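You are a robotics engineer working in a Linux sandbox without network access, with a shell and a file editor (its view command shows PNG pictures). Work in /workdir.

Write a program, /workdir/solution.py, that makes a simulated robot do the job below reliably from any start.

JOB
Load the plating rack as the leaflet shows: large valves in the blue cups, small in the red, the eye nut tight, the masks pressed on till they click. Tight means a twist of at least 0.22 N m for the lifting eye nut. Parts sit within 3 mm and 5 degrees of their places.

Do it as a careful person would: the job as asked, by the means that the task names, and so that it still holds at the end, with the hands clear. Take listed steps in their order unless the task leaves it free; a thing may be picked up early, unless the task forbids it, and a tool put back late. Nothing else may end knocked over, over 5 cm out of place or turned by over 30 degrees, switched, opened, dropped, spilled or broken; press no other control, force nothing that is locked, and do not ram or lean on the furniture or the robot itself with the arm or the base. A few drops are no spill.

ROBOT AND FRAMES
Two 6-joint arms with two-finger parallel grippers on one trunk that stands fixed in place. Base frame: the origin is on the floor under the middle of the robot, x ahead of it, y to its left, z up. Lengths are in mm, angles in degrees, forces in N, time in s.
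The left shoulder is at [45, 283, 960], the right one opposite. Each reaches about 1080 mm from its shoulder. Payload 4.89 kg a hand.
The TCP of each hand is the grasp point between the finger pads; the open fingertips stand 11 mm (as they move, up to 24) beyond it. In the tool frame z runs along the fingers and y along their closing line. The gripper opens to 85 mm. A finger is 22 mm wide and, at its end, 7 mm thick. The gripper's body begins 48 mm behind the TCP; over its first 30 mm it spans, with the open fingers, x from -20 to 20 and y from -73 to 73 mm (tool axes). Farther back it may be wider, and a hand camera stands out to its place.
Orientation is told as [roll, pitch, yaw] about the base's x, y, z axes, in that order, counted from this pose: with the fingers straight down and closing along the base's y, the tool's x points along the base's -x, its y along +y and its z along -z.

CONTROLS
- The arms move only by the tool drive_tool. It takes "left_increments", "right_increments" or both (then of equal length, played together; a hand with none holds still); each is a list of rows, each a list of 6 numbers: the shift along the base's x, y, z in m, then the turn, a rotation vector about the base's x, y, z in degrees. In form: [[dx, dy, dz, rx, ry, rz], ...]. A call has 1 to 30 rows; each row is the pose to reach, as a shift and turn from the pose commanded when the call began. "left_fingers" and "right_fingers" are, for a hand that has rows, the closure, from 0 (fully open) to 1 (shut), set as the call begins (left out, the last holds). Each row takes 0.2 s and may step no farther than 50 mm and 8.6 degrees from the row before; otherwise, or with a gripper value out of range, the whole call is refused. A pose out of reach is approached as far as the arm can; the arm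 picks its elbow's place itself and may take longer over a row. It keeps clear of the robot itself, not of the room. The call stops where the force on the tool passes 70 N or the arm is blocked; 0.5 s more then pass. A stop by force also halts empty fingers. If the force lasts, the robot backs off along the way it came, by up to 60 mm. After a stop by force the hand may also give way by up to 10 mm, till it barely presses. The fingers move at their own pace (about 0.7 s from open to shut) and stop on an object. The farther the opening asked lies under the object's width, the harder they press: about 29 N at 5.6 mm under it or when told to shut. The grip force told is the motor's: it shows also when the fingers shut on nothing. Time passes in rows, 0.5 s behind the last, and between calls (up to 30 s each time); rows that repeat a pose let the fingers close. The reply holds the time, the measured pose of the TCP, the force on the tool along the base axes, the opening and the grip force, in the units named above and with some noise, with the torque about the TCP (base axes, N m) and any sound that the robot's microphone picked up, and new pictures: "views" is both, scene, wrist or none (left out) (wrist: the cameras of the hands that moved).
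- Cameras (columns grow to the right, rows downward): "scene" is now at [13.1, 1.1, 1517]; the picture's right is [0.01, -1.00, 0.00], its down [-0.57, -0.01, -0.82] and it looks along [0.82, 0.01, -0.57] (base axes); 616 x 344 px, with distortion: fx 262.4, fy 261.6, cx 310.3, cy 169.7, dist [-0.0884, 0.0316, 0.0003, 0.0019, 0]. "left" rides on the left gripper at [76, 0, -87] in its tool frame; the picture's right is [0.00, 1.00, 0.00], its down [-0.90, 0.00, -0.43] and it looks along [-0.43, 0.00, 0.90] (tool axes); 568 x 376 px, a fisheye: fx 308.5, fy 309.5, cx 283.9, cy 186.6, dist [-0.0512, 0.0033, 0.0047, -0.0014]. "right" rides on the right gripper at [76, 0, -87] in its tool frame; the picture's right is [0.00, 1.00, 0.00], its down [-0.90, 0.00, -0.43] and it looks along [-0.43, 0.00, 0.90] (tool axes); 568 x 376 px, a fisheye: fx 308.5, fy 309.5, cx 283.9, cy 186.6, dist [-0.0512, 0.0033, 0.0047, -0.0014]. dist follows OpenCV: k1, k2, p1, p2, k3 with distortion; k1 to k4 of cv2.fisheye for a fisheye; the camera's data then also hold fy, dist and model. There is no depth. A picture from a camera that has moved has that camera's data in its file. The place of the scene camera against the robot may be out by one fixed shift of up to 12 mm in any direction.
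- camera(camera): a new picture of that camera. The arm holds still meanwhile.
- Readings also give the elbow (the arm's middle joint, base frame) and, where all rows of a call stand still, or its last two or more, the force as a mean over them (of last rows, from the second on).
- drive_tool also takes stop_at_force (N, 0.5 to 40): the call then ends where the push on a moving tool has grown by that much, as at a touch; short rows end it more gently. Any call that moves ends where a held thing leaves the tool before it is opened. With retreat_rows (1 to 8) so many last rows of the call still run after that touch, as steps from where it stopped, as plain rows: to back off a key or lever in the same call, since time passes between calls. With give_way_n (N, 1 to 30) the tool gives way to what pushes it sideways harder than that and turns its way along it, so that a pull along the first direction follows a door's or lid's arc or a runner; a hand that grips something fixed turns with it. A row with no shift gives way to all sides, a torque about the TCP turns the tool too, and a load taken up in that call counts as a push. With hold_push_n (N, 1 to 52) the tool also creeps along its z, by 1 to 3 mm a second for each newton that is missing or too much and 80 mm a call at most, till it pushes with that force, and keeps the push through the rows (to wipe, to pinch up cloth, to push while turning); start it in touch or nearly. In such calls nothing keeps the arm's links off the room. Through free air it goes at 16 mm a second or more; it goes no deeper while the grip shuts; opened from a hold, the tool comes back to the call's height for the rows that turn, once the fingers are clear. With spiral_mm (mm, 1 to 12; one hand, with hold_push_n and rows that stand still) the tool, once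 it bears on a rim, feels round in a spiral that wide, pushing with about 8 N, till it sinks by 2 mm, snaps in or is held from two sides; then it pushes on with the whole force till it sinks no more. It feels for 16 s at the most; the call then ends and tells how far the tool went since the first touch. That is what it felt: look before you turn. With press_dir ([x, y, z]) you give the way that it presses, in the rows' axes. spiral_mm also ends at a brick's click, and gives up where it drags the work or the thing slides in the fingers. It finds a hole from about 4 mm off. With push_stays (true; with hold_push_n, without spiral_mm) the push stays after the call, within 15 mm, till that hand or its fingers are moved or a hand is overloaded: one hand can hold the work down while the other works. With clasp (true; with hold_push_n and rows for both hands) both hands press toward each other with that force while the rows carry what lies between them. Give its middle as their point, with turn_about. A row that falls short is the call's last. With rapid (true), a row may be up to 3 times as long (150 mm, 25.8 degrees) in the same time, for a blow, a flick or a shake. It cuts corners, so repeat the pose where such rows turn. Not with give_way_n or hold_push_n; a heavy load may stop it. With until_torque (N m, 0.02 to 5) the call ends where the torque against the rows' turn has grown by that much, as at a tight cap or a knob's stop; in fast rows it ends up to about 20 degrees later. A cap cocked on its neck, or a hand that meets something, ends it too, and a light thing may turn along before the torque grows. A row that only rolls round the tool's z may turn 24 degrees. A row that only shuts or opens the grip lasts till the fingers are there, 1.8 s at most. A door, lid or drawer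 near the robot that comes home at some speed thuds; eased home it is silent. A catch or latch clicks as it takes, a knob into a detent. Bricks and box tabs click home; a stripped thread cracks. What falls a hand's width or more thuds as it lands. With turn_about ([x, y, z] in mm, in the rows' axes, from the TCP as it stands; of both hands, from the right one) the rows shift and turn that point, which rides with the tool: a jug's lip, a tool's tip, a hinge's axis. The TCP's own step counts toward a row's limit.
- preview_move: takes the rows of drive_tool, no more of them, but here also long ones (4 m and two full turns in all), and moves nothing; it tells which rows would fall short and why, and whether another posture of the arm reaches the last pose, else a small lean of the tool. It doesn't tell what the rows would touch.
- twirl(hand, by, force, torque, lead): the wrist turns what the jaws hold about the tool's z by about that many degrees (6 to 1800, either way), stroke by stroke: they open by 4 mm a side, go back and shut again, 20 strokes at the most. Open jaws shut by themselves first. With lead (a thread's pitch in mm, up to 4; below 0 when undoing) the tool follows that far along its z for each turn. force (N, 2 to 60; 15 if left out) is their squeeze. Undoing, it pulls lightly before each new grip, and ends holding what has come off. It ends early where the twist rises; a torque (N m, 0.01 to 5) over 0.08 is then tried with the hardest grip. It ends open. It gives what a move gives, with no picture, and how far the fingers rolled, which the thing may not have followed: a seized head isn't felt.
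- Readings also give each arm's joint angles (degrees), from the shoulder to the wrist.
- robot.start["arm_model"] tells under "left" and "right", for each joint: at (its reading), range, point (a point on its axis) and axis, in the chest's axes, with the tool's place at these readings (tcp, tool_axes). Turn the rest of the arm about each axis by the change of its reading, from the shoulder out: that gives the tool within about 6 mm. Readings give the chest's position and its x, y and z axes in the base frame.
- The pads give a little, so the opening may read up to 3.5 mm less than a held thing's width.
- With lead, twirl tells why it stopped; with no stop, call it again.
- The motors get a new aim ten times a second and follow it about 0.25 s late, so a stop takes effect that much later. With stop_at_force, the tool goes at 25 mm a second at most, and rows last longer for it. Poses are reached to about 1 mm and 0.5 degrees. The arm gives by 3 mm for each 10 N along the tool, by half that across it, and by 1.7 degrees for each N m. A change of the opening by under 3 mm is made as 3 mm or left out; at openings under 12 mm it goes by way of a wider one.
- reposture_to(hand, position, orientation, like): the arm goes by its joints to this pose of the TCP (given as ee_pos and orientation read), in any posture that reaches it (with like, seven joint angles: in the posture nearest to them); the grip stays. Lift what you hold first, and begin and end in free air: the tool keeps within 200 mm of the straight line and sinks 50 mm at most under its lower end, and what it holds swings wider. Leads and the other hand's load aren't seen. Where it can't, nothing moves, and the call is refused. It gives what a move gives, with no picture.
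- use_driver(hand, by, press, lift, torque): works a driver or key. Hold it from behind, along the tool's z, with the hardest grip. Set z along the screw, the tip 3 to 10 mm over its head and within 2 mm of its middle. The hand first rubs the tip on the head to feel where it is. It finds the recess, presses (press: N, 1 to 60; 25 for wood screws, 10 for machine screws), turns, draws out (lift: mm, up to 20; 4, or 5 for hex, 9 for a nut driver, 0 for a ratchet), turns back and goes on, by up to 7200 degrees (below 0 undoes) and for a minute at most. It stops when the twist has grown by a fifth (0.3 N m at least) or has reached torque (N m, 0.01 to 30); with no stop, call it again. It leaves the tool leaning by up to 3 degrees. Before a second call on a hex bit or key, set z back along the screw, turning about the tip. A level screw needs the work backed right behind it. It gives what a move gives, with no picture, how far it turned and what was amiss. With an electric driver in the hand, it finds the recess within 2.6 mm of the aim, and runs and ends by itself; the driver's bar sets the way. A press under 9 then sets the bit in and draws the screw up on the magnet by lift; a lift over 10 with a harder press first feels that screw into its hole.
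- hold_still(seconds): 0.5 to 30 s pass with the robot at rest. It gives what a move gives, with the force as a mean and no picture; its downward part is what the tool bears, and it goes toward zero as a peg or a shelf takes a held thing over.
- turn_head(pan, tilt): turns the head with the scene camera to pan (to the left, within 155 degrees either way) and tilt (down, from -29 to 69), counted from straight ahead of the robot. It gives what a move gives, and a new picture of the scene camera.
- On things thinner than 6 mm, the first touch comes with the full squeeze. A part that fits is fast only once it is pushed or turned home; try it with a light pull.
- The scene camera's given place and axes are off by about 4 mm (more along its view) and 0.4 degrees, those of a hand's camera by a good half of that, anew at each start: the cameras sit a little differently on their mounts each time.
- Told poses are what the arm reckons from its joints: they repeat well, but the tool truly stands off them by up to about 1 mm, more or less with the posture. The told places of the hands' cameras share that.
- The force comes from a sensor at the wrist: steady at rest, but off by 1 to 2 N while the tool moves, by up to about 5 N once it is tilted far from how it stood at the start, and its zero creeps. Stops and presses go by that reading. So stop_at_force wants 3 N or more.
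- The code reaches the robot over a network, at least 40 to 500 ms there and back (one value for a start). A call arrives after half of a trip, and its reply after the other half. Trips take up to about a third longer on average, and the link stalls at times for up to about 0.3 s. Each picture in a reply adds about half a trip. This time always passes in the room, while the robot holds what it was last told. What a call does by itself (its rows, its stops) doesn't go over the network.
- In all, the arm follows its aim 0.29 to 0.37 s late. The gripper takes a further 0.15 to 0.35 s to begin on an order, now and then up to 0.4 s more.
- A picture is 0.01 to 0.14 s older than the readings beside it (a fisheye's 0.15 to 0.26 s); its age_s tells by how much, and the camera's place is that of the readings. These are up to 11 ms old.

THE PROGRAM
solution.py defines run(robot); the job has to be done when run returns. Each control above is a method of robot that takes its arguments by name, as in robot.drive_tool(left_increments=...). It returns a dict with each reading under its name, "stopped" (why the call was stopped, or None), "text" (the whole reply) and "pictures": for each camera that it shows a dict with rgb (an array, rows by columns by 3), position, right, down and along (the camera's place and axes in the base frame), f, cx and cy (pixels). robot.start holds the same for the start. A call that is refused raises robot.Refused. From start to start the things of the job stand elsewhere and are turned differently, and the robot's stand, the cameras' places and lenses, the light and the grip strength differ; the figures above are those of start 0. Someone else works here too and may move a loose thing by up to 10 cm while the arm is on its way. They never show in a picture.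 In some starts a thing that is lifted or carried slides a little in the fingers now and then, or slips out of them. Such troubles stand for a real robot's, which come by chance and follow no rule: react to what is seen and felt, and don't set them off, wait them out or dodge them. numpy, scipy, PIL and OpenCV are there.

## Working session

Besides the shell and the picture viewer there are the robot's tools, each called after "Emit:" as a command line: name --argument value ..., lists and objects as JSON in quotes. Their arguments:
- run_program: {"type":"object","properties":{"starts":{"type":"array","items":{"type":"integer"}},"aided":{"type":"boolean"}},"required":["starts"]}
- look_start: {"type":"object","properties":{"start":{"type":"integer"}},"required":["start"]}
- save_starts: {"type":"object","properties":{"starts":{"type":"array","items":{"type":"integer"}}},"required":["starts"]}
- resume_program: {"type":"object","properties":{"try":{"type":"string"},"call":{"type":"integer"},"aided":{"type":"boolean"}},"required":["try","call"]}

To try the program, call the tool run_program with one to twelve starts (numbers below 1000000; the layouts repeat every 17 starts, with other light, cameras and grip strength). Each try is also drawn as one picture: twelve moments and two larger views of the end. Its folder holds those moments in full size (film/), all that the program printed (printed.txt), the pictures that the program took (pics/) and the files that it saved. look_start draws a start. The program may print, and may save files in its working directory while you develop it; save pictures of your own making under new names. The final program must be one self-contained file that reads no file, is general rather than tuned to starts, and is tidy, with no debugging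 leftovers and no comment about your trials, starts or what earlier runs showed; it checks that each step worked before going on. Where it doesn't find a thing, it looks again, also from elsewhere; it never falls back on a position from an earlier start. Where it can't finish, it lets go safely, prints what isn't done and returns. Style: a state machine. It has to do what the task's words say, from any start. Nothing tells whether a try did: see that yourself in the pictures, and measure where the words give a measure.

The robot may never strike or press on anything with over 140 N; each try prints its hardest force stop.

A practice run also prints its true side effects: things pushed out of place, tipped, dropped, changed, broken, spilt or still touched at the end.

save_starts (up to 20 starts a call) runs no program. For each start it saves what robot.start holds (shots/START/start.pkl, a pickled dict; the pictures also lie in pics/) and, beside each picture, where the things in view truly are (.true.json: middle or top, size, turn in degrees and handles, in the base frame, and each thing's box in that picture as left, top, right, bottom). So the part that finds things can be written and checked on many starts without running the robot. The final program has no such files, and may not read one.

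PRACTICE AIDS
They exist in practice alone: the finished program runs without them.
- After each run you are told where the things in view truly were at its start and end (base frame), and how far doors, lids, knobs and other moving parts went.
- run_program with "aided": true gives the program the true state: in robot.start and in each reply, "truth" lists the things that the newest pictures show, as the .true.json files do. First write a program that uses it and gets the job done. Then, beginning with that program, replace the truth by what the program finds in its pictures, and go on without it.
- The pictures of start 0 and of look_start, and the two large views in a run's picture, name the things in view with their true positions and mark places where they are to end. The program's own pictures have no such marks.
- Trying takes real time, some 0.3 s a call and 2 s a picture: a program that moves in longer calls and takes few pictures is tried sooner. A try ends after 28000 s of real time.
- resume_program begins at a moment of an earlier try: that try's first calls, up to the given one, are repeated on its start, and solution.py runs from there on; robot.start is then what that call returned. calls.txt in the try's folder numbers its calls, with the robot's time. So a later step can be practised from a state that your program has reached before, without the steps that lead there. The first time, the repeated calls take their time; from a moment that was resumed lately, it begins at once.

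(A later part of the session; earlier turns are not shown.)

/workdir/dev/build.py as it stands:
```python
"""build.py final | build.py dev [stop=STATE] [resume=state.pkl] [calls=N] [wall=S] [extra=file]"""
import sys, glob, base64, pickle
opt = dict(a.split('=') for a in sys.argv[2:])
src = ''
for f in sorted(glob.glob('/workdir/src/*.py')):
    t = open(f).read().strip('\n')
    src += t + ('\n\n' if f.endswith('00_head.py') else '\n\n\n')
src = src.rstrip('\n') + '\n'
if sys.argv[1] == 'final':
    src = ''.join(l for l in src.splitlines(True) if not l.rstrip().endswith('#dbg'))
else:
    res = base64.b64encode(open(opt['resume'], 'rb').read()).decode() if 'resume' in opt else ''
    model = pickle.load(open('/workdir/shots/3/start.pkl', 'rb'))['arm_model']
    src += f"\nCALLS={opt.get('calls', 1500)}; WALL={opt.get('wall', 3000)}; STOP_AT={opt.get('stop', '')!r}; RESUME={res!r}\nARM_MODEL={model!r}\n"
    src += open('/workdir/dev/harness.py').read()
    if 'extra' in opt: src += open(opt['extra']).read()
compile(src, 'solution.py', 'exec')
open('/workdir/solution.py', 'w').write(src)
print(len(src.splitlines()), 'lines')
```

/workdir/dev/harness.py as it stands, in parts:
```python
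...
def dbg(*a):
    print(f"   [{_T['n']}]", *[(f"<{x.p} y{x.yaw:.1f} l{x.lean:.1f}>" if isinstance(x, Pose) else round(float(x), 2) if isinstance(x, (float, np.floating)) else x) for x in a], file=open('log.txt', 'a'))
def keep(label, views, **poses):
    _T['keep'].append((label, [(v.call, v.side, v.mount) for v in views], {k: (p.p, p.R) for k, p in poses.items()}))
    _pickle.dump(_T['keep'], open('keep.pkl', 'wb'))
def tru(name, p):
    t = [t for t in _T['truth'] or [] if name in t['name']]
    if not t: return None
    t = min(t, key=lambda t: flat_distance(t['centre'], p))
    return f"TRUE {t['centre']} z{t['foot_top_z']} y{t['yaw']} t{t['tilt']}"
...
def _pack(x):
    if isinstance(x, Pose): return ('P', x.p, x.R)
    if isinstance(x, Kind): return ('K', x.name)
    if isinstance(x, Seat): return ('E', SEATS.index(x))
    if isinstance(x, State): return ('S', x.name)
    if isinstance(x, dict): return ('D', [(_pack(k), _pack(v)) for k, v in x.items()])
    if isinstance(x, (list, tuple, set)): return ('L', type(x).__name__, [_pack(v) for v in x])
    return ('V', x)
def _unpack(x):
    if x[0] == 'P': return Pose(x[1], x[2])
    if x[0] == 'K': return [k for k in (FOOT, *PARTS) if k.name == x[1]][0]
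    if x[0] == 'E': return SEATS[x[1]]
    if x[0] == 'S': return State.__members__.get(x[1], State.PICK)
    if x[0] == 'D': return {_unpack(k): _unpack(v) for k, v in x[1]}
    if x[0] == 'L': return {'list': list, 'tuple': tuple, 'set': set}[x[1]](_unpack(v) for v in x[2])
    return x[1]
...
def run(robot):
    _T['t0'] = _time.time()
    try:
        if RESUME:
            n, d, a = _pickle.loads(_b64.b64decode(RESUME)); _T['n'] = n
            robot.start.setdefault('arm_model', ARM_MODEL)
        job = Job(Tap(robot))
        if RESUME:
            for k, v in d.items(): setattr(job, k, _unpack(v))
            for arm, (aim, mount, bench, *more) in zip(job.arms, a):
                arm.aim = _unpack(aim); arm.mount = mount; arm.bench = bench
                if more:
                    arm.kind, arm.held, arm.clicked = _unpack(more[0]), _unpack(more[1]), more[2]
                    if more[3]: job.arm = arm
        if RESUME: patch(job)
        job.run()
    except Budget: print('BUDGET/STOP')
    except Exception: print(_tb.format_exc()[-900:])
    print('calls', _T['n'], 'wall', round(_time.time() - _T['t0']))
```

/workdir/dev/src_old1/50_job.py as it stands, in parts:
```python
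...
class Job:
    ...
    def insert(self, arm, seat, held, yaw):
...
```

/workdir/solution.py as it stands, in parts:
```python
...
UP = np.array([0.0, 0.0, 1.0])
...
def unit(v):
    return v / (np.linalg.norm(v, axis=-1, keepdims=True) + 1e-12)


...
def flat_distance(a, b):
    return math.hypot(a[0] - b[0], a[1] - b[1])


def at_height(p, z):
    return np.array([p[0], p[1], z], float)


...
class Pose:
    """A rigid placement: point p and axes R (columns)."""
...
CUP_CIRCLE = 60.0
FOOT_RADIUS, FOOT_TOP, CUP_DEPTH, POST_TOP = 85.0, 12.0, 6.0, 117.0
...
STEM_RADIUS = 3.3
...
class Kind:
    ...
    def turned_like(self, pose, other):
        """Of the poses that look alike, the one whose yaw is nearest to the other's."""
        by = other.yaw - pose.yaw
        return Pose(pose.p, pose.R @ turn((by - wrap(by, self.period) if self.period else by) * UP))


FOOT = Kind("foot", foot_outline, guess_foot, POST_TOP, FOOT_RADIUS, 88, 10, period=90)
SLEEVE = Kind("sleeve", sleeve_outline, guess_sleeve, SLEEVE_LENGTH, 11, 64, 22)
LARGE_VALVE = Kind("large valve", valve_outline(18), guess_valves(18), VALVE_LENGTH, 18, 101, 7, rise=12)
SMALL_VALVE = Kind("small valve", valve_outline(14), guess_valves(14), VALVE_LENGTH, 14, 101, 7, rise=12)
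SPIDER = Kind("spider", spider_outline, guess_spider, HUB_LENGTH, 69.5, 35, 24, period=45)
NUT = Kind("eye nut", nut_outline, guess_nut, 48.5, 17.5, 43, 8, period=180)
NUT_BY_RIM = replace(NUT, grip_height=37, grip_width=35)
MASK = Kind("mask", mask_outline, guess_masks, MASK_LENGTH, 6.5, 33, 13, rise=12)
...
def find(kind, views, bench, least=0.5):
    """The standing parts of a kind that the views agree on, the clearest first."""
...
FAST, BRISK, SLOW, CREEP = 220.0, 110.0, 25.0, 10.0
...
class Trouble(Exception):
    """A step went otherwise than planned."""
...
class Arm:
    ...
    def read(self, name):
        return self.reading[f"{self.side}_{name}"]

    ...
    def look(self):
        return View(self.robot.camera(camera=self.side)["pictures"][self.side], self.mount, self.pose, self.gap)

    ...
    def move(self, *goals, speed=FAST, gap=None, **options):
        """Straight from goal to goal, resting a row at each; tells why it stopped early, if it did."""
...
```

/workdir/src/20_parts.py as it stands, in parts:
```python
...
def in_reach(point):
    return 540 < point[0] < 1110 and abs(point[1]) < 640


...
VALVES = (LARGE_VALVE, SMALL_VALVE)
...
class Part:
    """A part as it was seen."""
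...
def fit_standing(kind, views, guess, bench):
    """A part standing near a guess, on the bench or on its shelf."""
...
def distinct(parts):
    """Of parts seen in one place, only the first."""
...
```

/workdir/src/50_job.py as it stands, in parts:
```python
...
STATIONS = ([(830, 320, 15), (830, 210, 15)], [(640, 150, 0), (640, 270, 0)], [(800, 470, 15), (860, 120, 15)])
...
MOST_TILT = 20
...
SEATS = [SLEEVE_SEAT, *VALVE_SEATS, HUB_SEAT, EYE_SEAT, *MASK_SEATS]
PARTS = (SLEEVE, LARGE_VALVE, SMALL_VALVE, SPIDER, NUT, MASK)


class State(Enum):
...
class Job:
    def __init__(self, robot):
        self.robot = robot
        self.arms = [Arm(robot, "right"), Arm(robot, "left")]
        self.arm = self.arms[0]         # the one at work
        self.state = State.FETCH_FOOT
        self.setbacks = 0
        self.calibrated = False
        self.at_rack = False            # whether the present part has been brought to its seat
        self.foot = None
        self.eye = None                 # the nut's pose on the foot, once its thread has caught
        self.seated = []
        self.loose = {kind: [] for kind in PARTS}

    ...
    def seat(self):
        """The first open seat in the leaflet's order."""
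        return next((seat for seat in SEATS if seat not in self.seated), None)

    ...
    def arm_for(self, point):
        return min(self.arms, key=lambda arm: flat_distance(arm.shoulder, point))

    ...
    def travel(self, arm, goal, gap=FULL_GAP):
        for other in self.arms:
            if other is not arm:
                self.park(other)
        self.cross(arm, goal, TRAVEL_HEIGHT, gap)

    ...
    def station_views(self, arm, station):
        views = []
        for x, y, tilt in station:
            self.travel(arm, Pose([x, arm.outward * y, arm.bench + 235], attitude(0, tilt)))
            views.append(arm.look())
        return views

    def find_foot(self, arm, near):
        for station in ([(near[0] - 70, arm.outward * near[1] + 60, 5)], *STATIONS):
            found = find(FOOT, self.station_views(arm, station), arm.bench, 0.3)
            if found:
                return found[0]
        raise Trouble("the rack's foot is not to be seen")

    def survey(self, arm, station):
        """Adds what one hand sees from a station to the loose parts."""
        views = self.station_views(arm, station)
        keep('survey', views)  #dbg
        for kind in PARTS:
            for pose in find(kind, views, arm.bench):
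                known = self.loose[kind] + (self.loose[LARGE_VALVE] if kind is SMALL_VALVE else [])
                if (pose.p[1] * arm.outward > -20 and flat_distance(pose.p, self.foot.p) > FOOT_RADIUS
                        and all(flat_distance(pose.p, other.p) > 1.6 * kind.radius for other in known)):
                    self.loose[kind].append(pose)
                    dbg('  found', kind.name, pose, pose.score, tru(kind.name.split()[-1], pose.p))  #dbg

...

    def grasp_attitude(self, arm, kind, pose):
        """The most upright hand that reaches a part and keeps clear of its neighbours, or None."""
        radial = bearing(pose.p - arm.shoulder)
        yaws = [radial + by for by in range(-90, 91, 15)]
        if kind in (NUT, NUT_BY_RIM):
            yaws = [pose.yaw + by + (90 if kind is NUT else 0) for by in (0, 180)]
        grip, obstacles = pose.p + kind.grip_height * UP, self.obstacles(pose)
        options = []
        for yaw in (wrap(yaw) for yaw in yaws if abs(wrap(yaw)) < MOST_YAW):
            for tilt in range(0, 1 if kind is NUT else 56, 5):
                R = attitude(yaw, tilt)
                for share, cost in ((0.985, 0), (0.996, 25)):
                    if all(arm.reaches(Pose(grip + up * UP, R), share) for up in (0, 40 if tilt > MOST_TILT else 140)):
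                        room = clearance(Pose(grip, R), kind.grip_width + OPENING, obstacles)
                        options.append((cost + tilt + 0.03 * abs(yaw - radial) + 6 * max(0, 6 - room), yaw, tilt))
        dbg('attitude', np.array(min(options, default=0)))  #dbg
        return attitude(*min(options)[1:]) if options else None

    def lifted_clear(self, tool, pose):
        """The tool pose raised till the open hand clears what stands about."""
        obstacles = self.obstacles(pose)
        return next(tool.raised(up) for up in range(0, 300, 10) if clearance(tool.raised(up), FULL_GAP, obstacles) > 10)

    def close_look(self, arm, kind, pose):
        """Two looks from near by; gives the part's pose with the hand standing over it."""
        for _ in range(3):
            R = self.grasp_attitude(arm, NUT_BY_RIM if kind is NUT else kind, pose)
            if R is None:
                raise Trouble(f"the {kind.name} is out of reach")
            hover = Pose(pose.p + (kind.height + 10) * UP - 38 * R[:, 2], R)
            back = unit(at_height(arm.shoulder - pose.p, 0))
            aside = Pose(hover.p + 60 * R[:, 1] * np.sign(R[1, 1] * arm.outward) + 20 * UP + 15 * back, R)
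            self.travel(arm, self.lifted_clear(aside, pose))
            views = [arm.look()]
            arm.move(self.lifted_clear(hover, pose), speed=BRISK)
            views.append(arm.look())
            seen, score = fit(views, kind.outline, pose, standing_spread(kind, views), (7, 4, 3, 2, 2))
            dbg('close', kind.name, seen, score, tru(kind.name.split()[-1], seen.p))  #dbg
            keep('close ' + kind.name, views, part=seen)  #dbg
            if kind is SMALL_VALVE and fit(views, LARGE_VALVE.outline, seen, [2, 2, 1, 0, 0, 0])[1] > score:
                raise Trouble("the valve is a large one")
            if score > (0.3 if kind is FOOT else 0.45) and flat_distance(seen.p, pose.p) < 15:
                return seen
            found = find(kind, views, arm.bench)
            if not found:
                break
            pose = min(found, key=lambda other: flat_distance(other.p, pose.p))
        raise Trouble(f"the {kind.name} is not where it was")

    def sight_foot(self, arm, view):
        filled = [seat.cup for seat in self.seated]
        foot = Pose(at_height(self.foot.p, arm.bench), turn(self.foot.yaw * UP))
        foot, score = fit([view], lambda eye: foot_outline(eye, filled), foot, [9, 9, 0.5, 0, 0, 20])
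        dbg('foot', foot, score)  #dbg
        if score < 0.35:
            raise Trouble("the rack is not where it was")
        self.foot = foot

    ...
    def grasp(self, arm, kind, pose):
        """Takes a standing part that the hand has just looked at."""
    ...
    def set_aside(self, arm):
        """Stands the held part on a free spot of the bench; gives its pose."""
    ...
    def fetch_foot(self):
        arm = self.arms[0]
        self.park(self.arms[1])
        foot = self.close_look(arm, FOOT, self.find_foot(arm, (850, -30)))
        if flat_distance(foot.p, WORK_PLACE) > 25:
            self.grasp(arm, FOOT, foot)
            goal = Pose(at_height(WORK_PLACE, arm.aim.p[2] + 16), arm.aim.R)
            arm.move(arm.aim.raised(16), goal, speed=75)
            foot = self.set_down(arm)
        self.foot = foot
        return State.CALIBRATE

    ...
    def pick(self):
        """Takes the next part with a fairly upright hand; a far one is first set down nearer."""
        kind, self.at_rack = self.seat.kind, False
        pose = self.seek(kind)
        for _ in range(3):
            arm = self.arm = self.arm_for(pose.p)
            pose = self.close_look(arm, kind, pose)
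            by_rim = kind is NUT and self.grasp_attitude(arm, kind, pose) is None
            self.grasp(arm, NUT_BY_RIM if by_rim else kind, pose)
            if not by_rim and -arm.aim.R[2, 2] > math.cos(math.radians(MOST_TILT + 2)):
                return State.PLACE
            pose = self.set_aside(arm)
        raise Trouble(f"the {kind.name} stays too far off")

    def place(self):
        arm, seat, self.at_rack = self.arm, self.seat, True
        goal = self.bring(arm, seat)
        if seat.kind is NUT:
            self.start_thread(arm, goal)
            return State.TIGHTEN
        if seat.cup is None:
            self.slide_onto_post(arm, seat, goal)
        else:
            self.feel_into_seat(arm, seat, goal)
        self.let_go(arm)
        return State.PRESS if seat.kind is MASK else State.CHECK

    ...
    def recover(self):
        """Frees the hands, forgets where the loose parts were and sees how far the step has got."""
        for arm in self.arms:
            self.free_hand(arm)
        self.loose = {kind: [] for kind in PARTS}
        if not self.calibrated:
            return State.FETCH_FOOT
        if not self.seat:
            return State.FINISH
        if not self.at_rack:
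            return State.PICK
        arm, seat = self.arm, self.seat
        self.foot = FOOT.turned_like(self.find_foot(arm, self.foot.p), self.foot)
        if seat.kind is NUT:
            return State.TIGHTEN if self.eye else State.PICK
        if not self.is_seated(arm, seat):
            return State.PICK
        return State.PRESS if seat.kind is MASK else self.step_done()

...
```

```bash
cd /workdir; python - <<'E'
p='src/50_job.py'; s=open(p).read()
def rep(a,b,n=1):
    global s
    assert s.count(a)>=1,a
    s=s.replace(a,b) if n==0 else s.replace(a,b,n)
rep("PARTS = (SLEEVE, LARGE_VALVE, SMALL_VALVE, SPIDER, NUT, MASK)\n","")
rep("self.loose = {kind: [] for kind in PARTS}","self.loose = []",0)
rep('''            found = find(FOOT, self.station_views(arm, station), arm.bench, 0.3)
            if found:
                return found[0]
''','''            found = find([FOOT], self.station_views(arm, station), arm.bench)
            if found:
                return found[0]
''')
a=s.index('        for kind in PARTS:\n            for pose in find('); b=s.index('    def grasp_attitude')
s=s[:a]+'''        seen = [part for part in find(PARTS, views, arm.bench)
                if part.pose.p[1] * arm.outward > -20 and flat_distance(part.pose.p, self.foot.p) > FOOT_RADIUS]
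        for part in seen: dbg('  found', part.kind.name, part.pose, part.score, tru(part.kind.name.split()[-1], part.pose.p))  #dbg
        self.loose = distinct(seen + self.loose)

    def seek(self, kind):
        """Stands a hand over a loose part of this kind, looking from station after station if need be."""
        surveys = [(arm, station) for station in STATIONS for arm in self.arms[::-1 if kind in VALVES else 1]]
        for _ in range(30):
            guess = next((part for part in self.loose if part.kind is kind), None)
            if guess:
                self.loose.remove(guess)
                self.arm = self.arm_for(guess.pose.p)
                part = self.close_look(self.arm, guess)
                if part:
                    return part
            elif surveys:
                self.survey(*surveys.pop(0))
        raise Trouble(f"no {kind.name} is to be seen")

    def obstacles(self, but):
        things = [(*part.pose.p[:2], part.pose.p[2] + part.kind.height,
                   STEM_RADIUS if part.kind in VALVES else part.kind.radius)
                  for part in self.loose if flat_distance(part.pose.p, but.p) > 8]
        if self.calibrated:
            things.append((*self.foot.p[:2], self.foot.p[2] + POST_TOP, CUP_CIRCLE + 7))
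        return things

'''+s[b:]
a=s.index('    def close_look'); b=s.index('    def sight_foot')
s=s[:a]+'''    def close_look(self, arm, guess):
        """Two looks from near by; gives the part with the hand standing over it, or None."""
        kind, pose = guess.kind, guess.pose
        for _ in range(3):
            R = self.grasp_attitude(arm, NUT_BY_RIM if kind is NUT else kind, pose)
            if R is None:
                return None
            hover = Pose(pose.p + (kind.height + 10) * UP - 38 * R[:, 2], R)
            back = unit(at_height(arm.shoulder - pose.p, 0))
            aside = Pose(hover.p + 60 * R[:, 1] * np.sign(R[1, 1] * arm.outward) + 20 * UP + 15 * back, R)
            self.travel(arm, self.lifted_clear(aside, pose))
            views = [arm.look()]
            arm.move(self.lifted_clear(hover, pose), speed=BRISK)
            views.append(arm.look())
            part = max((fit_standing(alike, views, pose, arm.bench) for alike in (VALVES if kind in VALVES else [kind])),
                       key=lambda part: part.score)
            dbg('close', part.kind.name, part.pose, part.score, tru(kind.name.split()[-1], part.pose.p))  #dbg
            keep('close ' + kind.name, views, part=part.pose)  #dbg
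            if part.kind is kind and part.is_seen and flat_distance(part.pose.p, pose.p) < 15:
                return part
            near = [part for part in find(VALVES if kind in VALVES else [kind], views, arm.bench)
                    if not self.calibrated or flat_distance(part.pose.p, self.foot.p) > FOOT_RADIUS]
            poses = [part.pose for part in near if part.kind is kind]
            if not poses:
                return None
            pose = min(poses, key=lambda other: flat_distance(other.p, pose.p))
        return None

'''+s[b:]
rep('''        foot = self.close_look(arm, FOOT, self.find_foot(arm, (850, -30)))
''','''        seen = self.close_look(arm, self.find_foot(arm, (850, -30)))
        if not seen:
            raise Trouble("the foot is not where it was")
        foot = seen.pose
''')
a=s.index('        kind, self.at_rack = self.seat.kind, False'); b=s.index('    def place(self)')
s=s[:a]+'''        kind, self.at_rack = self.seat.kind, False
        for _ in range(3):
            pose, arm = self.seek(kind).pose, self.arm
            by_rim = kind is NUT and self.grasp_attitude(arm, kind, pose) is None
            self.grasp(arm, NUT_BY_RIM if by_rim else kind, pose)
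            if not by_rim and -arm.aim.R[2, 2] > math.cos(math.radians(MOST_TILT + 2)):
                return State.PLACE
            self.loose.insert(0, Part(kind, self.set_aside(arm)))
        raise Trouble(f"the {kind.name} stays too far off")

'''+s[b:]
rep("self.foot = FOOT.turned_like(self.find_foot(arm, self.foot.p), self.foot)","self.foot = FOOT.turned_like(self.find_foot(arm, self.foot.p).pose, self.foot)")
open(p,'w').write(s)
p='dev/harness.py'; s=open(p).read()
rep("    if isinstance(x, Seat)","    if isinstance(x, Part): return ('T', _pack(x.kind), _pack(x.pose), x.score)\n    if isinstance(x, Seat)")
rep("    if x[0] == 'E'","    if x[0] == 'T': return Part(_unpack(x[1]), _unpack(x[2]), x[3])\n    if x[0] == 'E'")
rep("            for k, v in d.items(): setattr(job, k, _unpack(v))\n","            for k, v in d.items(): setattr(job, k, _unpack(v))\n            if isinstance(job.loose, dict): job.loose = [Part(k, p) for k, ps in job.loose.items() for p in ps if in_reach(p.p)]\n")
open(p,'w').write(s)
E
python dev/build.py dev calls=1100 wall=3600; python -m pyflakes solution.py 2>/dev/null | head
```

```text
1426 lines
```

Emit:
run_program --starts '[9,10]' --aided false

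```text
start 9: the program ran to its end; ended at 1054 s after 579 calls; force stops 0; side effects: none; picture: runs/015_start9/film.png
truly, at the start (base frame, mm): plating rack foot middle [873.0, 9.0, 798.0], turned -94.0 degrees; unplated intake valve middle [835.0, 339.0, 796.0], turned -81.0 degrees; unplated exhaust valve middle [851.0, 233.0, 796.0], turned -81.0 degrees; unplated intake valve middle [902.0, 295.0, 796.0], turned -81.0 degrees; unplated exhaust valve middle [843.0, 286.0, 796.0], turned -81.0 degrees; unplated intake valve middle [859.0, 179.0, 796.0], turned -81.0 degrees; unplated exhaust valve middle [894.0, 348.0, 796.0], turned -81.0 degrees; unplated intake valve middle [911.0, 242.0, 796.0], turned -81.0 degrees; unplated exhaust valve middle [919.0, 188.0, 796.0], turned -81.0 degrees; spacer sleeve middle [871.0, -340.0, 769.0], turned -70.0 degrees; stem spider middle [982.0, -193.0, 757.0], turned -83.0 degrees; tip mask middle [834.0, -155.0, 759.0], turned -94.0 degrees; tip mask middle [839.0, -206.0, 759.0], turned -88.0 degrees; tip mask middle [841.0, -242.0, 759.0], turned -85.0 degrees; tip mask middle [835.0, -275.0, 759.0], turned -90.0 degrees; tip mask middle [864.0, -155.0, 759.0], turned -98.0 degrees
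truly, at the end (base frame, mm): plating rack foot middle [689.0, 0.0, 798.0], turned -95.0 degrees; unplated intake valve middle [707.0, -57.0, 804.0], turned -95.0 degrees; unplated exhaust valve middle [635.0, 28.0, 804.0], turned -89.0 degrees; unplated intake valve middle [746.0, 18.0, 804.0], turned -93.0 degrees; unplated exhaust valve middle [661.0, -53.0, 804.0], turned -91.0 degrees; unplated intake valve middle [671.0, 57.0, 804.0], turned -85.0 degrees; unplated exhaust valve middle [742.0, -27.0, 804.0], turned -96.0 degrees; unplated intake valve middle [631.0, -17.0, 804.0], turned -91.0 degrees; unplated exhaust valve middle [716.0, 54.0, 804.0], turned -88.0 degrees; spacer sleeve middle [688.0, 0.0, 781.0], turned -58.0 degrees; stem spider middle [689.0, 0.0, 827.0], turned -95.0 degrees; tip mask middle [746.0, 18.0, 851.0], turned -106.0 degrees; tip mask middle [635.0, 28.0, 851.0], turned -126.0 degrees; tip mask middle [671.0, 57.0, 851.0], turned 160.0 degrees; tip mask middle [716.0, 54.0, 851.0], turned -67.0 degrees; tip mask middle [707.0, -57.0, 851.0], turned 172.0 degrees
The rack is loaded.
calls 579 wall 2047

start 10: the program ran to its end; ended at 1055 s after 582 calls; force stops 0; side effects: none; picture: runs/015_start10/film.png
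truly, at the start (base frame, mm): plating rack foot middle [875.0, 8.0, 798.0], turned -85.0 degrees; unplated intake valve middle [864.0, 320.0, 796.0], turned -85.0 degrees; unplated exhaust valve middle [874.0, 213.0, 796.0], turned -85.0 degrees; unplated intake valve middle [929.0, 272.0, 796.0], turned -85.0 degrees; unplated exhaust valve middle [869.0, 266.0, 796.0], turned -85.0 degrees; unplated intake valve middle [879.0, 159.0, 796.0], turned -85.0 degrees; unplated exhaust valve middle [924.0, 326.0, 796.0], turned -85.0 degrees; unplated intake valve middle [934.0, 218.0, 796.0], turned -85.0 degrees; unplated exhaust valve middle [939.0, 165.0, 796.0], turned -85.0 degrees; spacer sleeve middle [1024.0, -284.0, 769.0], turned -106.0 degrees; stem spider middle [1004.0, -177.0, 757.0], turned -88.0 degrees; tip mask middle [833.0, -142.0, 759.0], turned -90.0 degrees; tip mask middle [833.0, -185.0, 759.0], turned -94.0 degrees; tip mask middle [834.0, -214.0, 759.0], turned -91.0 degrees; tip mask middle [835.0, -275.0, 759.0], turned -90.0 degrees; tip mask middle [871.0, -146.0, 759.0], turned -85.0 degrees
truly, at the end (base frame, mm): plating rack foot middle [691.0, 0.0, 798.0], turned -84.0 degrees; unplated intake valve middle [719.0, -52.0, 804.0], turned -98.0 degrees; unplated exhaust valve middle [708.0, 57.0, 804.0], turned -90.0 degrees; unplated intake valve middle [663.0, 53.0, 804.0], turned -95.0 degrees; unplated exhaust valve middle [673.0, -57.0, 804.0], turned -94.0 degrees; unplated intake valve middle [743.0, 29.0, 804.0], turned -88.0 degrees; unplated exhaust valve middle [748.0, -17.0, 804.0], turned -99.0 degrees; unplated intake valve middle [638.0, -28.0, 804.0], turned -92.0 degrees; unplated exhaust valve middle [633.0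, 18.0, 804.0], turned -89.0 degrees; spacer sleeve middle [691.0, 0.0, 781.0], turned -95.0 degrees; stem spider middle [691.0, 0.0, 827.0], turned -85.0 degrees; tip mask middle [719.0, -52.0, 851.0], turned -169.0 degrees; tip mask middle [708.0, 57.0, 851.0], turned -44.0 degrees; tip mask middle [743.0, 29.0, 851.0], turned -138.0 degrees; tip mask middle [663.0, 53.0, 851.0], turned -178.0 degrees; tip mask middle [748.0, -17.0, 851.0], turned -121.0 degrees
The rack is loaded.
calls 582 wall 1945
```

```bash
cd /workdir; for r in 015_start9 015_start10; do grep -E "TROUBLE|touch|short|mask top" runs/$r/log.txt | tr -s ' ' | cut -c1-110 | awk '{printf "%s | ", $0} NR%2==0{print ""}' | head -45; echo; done
```

```text
 [30] touch 0.5 [0.7 0.3 1.6] |  [44] touch 0.9 [ 0.2 -0.3 0.7] | 
 [67] short 26.66 off [-0.54 0.22 26.66] [-0.4 1.5 -0.3] [-0.05, 0.02, 0.0] | 68 r t152.5 n3 hold_pu=8 press_d=[0, 0, -1] spiral_=2 [688.5, -0.0, 816.8] [0.3, -0.4, 18.9] F [2.0, -1.0, 7.7 | 
 [69] short -0.54 off [-0.2 -0.1 -0.54] [4.8 0.5 2.5] [-0.01, -0.14, 0.02] |  [95] short 0.01 off [ 0.04 -0.33 0.01] [-0.6 -0.1 3.5] [0.03, -0.02, 0.03] | 
 [116] short 0.41 off [0.21 0.27 0.41] [-0.1 0.4 1.4] [-0.04, 0.01, 0.02] |  [137] short 0.11 off [0.22 0.14 0.11] [-0.1 0.1 3.6] [0.02, 0.05, 0.02] | 
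 [158] short -0.43 off [-0.37 -0.16 -0.43] [0. 0.2 1.1] [-0.02, -0.02, 0.03] |  [179] short 0.41 off [0.22 0.34 0.41] [-0.3 0.5 5.1] [-0.04, 0.1, 0.02] | 
 [200] short 0.39 off [-0.32 0.49 0.39] [0.1 0.9 4.2] [-0.07, 0.06, 0.03] |  [221] short -0.24 off [ 0.08 -0.03 -0.24] [-1.4 0.4 4.9] [0.01, -0.06, 0.03] | 
 [242] short -0.57 off [ 0.09 0.07 -0.57] [-0.4 0.2 1.4] [-0.02, -0.08, 0.02] |  [264] short 1.15 off [-0.39 -0.27 1.15] [-0.2 0.3 -2.5] [-0.01, -0.01, 0.02] | 
 [366] touch 0.8 [0.3 0.3 0.5] |  [384] short 1.31 off [-0.09 -0.23 1.31] [0.4 0.3 2.3] [-0.01, 0.06, 0.04] | 
 [389] mask top [ 0.36 -0.1 1.34] [ 0.6 -0.6 0.1] |  [390] mask top [ 1.16 0.7 -0.06] [-0.6 -1.4 21.6] True | 
 [410] short 0.61 off [-0.06 -0.04 0.61] [0.5 0.3 1.2] [-0.02, 0.1, 0.01] |  [415] mask top [-0.39 0.05 1.16] [1.2 0.9 0.1] | 
 [416] mask top [ 0.81 0.35 -0.24] [-1.1 -1. 22.7] True |  [436] short 1.02 off [0.15 0.05 1.02] [0.9 0. 1.8] [-0.01, 0.14, 0.04] | 
 [441] mask top [ 0.32 -0.25 1.37] [0.6 0.3 0.3] |  [442] mask top [1.52 0.45 0.67] [-1.2 -1.2 21.2] False | 
 [443] mask top [ 2.32 0.75 -0.43] [-2. -1.5 35.5] True |  [463] short 1.29 off [0.03 0.41 1.29] [ 0.3 -0.2 3. ] [0.04, 0.09, 0.02] | 
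 [468] mask top [0.31 0.38 1.41] [ 0.5 -0.7 0.5] |  [469] mask top [ 1.51 1.38 -0.29] [-0.5 -0.5 21. ] True | 
 [489] short 1.17 off [-0.05 -0.31 1.17] [0.2 0.4 0.4] [-0.01, 0.02, 0.02] |  [494] mask top [0.18 0.29 1.16] [ 0.3 -0.7 0.9] | 
 [495] mask top [ 0.68 -0.01 -0.34] [-0.9 0. 22.1] True |  [515] short 0.84 off [-0.09 -0.15 0.84] [ 0.9 -1.1 2.9] [0.15, 0.2, 0.01] | 
 [520] mask top [-0.37 -0.19 1.01] [0.1 0. 0.6] |  [521] mask top [ 0.93 0.21 -0.39] [-1.3 -2.4 21.8] True | 
 [541] short 0.91 off [-0.23 0.04 0.91] [ 1.3 -0.8 2.4] [0.04, 0.12, 0.01] |  [546] mask top [ 0.17 -0.02 1.36] [ 1.6 -0.3 0.3] | 
 [547] mask top [ 1.17 0.78 -0.14] [-0.5 -1.1 22.5] True |  [567] short 1.33 off [-0.29 -0.22 1.33] [0.8 0.3 1.7] [0.04, 0.17, 0.02] | 
 [572] mask top [0.77 0.22 1.51] [ 1.1 -0.1 0.3] |  [573] mask top [1.77 0.72 0.71] [ 0.6 -0.4 22. ] False | 
 [574] mask top [ 2.47 1.22 -0.19] [-0.2 -0.5 35.3] True | 
 [30] touch -0.2 [-0.4 0.4 0.7] |  [44] touch 0.3 [-0.5 0.2 0.6] | 
 [67] short 0.05 off [-0.12 0.17 0.05] [ 0. 0. -0.8] [0.04, -0.07, 0.0] |  [93] short -0.53 off [-0.14 0.11 -0.53] [-0.3 0.3 3.1] [-0.04, 0.05, 0.02] | 
 [114] short 0.3 off [0.4 0.58 0.3 ] [-0.9 0.2 3.7] [0.03, 0.04, 0.03] |  [135] short 0.02 off [-0.17 -0.19 0.02] [-0.7 0.6 0.5] [-0.02, -0.05, 0.01] | 
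 [156] short -0.54 off [ 0.15 -0.24 -0.54] [-0.1 -0.3 2.2] [0.04, 0.03, 0.03] |  [177] short -0.65 off [-0.05 -0.33 -0.65] [0.4 0.5 2. ] [-0.04, -0.02, 0.04] | 
 [198] short 0.34 off [ 0.3 -0.13 0.34] [-0.6 -0.1 0.5] [0.04, -0.08, 0.03] |  [219] short -0.3 off [-0.12 -0.17 -0.3 ] [ 0.1 -0.1 1.9] [0.03, -0.03, 0.01] | 
 [240] short -0.81 off [ 0.23 0.02 -0.81] [ 0.2 -1.9 2.1] [-0.09, 0.01, 0.0] |  [262] short 33.06 off [-0.11 -0.32 33.06] [-0.2 -1.5 -3.3] [0.22, 0.0, 0.07] | 
263 r t454.0 n3 hold_pu=8 press_d=[0, 0, -1] spiral_=2 [689.0, -0.6, 845.3] [0.1, -20.9, 18.1] F [0.3, 0.1, -2 |  [264] short 0.46 off [ 0.1 -0.1 0.46] [ 0.2 -0.7 -0.9] [0.11, 0.0, 0.05] | 
 [367] touch 0.17 [ 0.4 -0.1 0.5] |  [385] short 0.94 off [0.04 0.35 0.94] [0.4 0.3 1.3] [0.03, 0.01, 0.03] | 
 [390] mask top [ 0.06 -0.03 1. ] [-0.2 -1. 1.2] |  [391] mask top [ 0.66 -0.13 -0.6 ] [-1.3 -1.5 21.1] True | 
 [411] short 0.58 off [0.38 0.43 0.58] [ 0.3 -1.1 2.6] [0.14, 0.16, 0.04] |  [416] mask top [ 0.22 -0.29 1.04] [ 0.5 -1. 1. ] | 
 [417] mask top [1.82 0.11 0.24] [-0.6 -2.2 22.1] False |  [418] mask top [ 1.62 0.41 -1.16] [-1.6 -2.8 36.2] True | 
 [438] short 0.84 off [0.2 0.35 0.84] [ 0.4 -0.4 2.3] [-0.02, 0.1, 0.04] |  [443] mask top [-0.49 0.41 0.9 ] [ 0.7 -0.4 0.7] | 
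 [444] mask top [ 0.81 0.61 -0.4 ] [-1.2 -2. 22.3] True |  [464] short 0.86 off [0.32 0.61 0.86] [ 0.3 -0.6 2.4] [0.02, 0.13, 0.04] | 
 [469] mask top [0.66 0.16 0.97] [ 1.1 -0.5 0.3] |  [470] mask top [1.96 0.66 0.17] [-0.6 -1.5 23. ] False | 
 [471] mask top [ 2.16 0.86 -1.13] [-2. -2.8 36.8] True |  [491] short 1.05 off [-0.05 -0.2 1.05] [ 0.5 -0.6 1.1] [0.1, 0.14, 0.03] | 
 [496] mask top [0.22 0.26 0.9 ] [ 0.9 -0.7 0.5] |  [497] mask top [0.82 0.56 0.2 ] [-1.1 -1.3 21.5] False | 
 [498] mask top [ 1.82 0.86 -0.8 ] [-2.7 -3.5 36.5] True |  [518] short 1.01 off [0.15 0.73 1.01] [ 1. -0.9 1.1] [0.06, 0.18, 0.03] | 
 [523] mask top [-0.18 -0.15 1.02] [ 0.9 -0.8 0.7] |  [524] mask top [ 1.52 -0.05 -0.48] [-1.3 -2. 21.7] True | 
 [544] short 0.71 off [0.12 0.05 0.71] [ 0.1 -0.6 0. ] [0.07, 0.06, 0.03] |  [549] mask top [-0.02 0.17 1.32] [ 1.2 -0.6 0.4] | 
 [550] mask top [0.78 0.37 0.52] [-0.7 -2. 22.4] False |  [551] mask top [ 1.18 0.67 -0.58] [-4.3 -3.2 36. ] True | 
 [571] short 1.02 off [-0.12 -0.35 1.02] [0.2 0. 2.3] [0.08, 0.03, 0.02] |  [576] mask top [0.79 0.38 1.02] [ 0.7 -0.6 0.6] | 
 [577] mask top [ 1.79 0.68 -0.58] [-0.5 -1. 20.8] True | 
```

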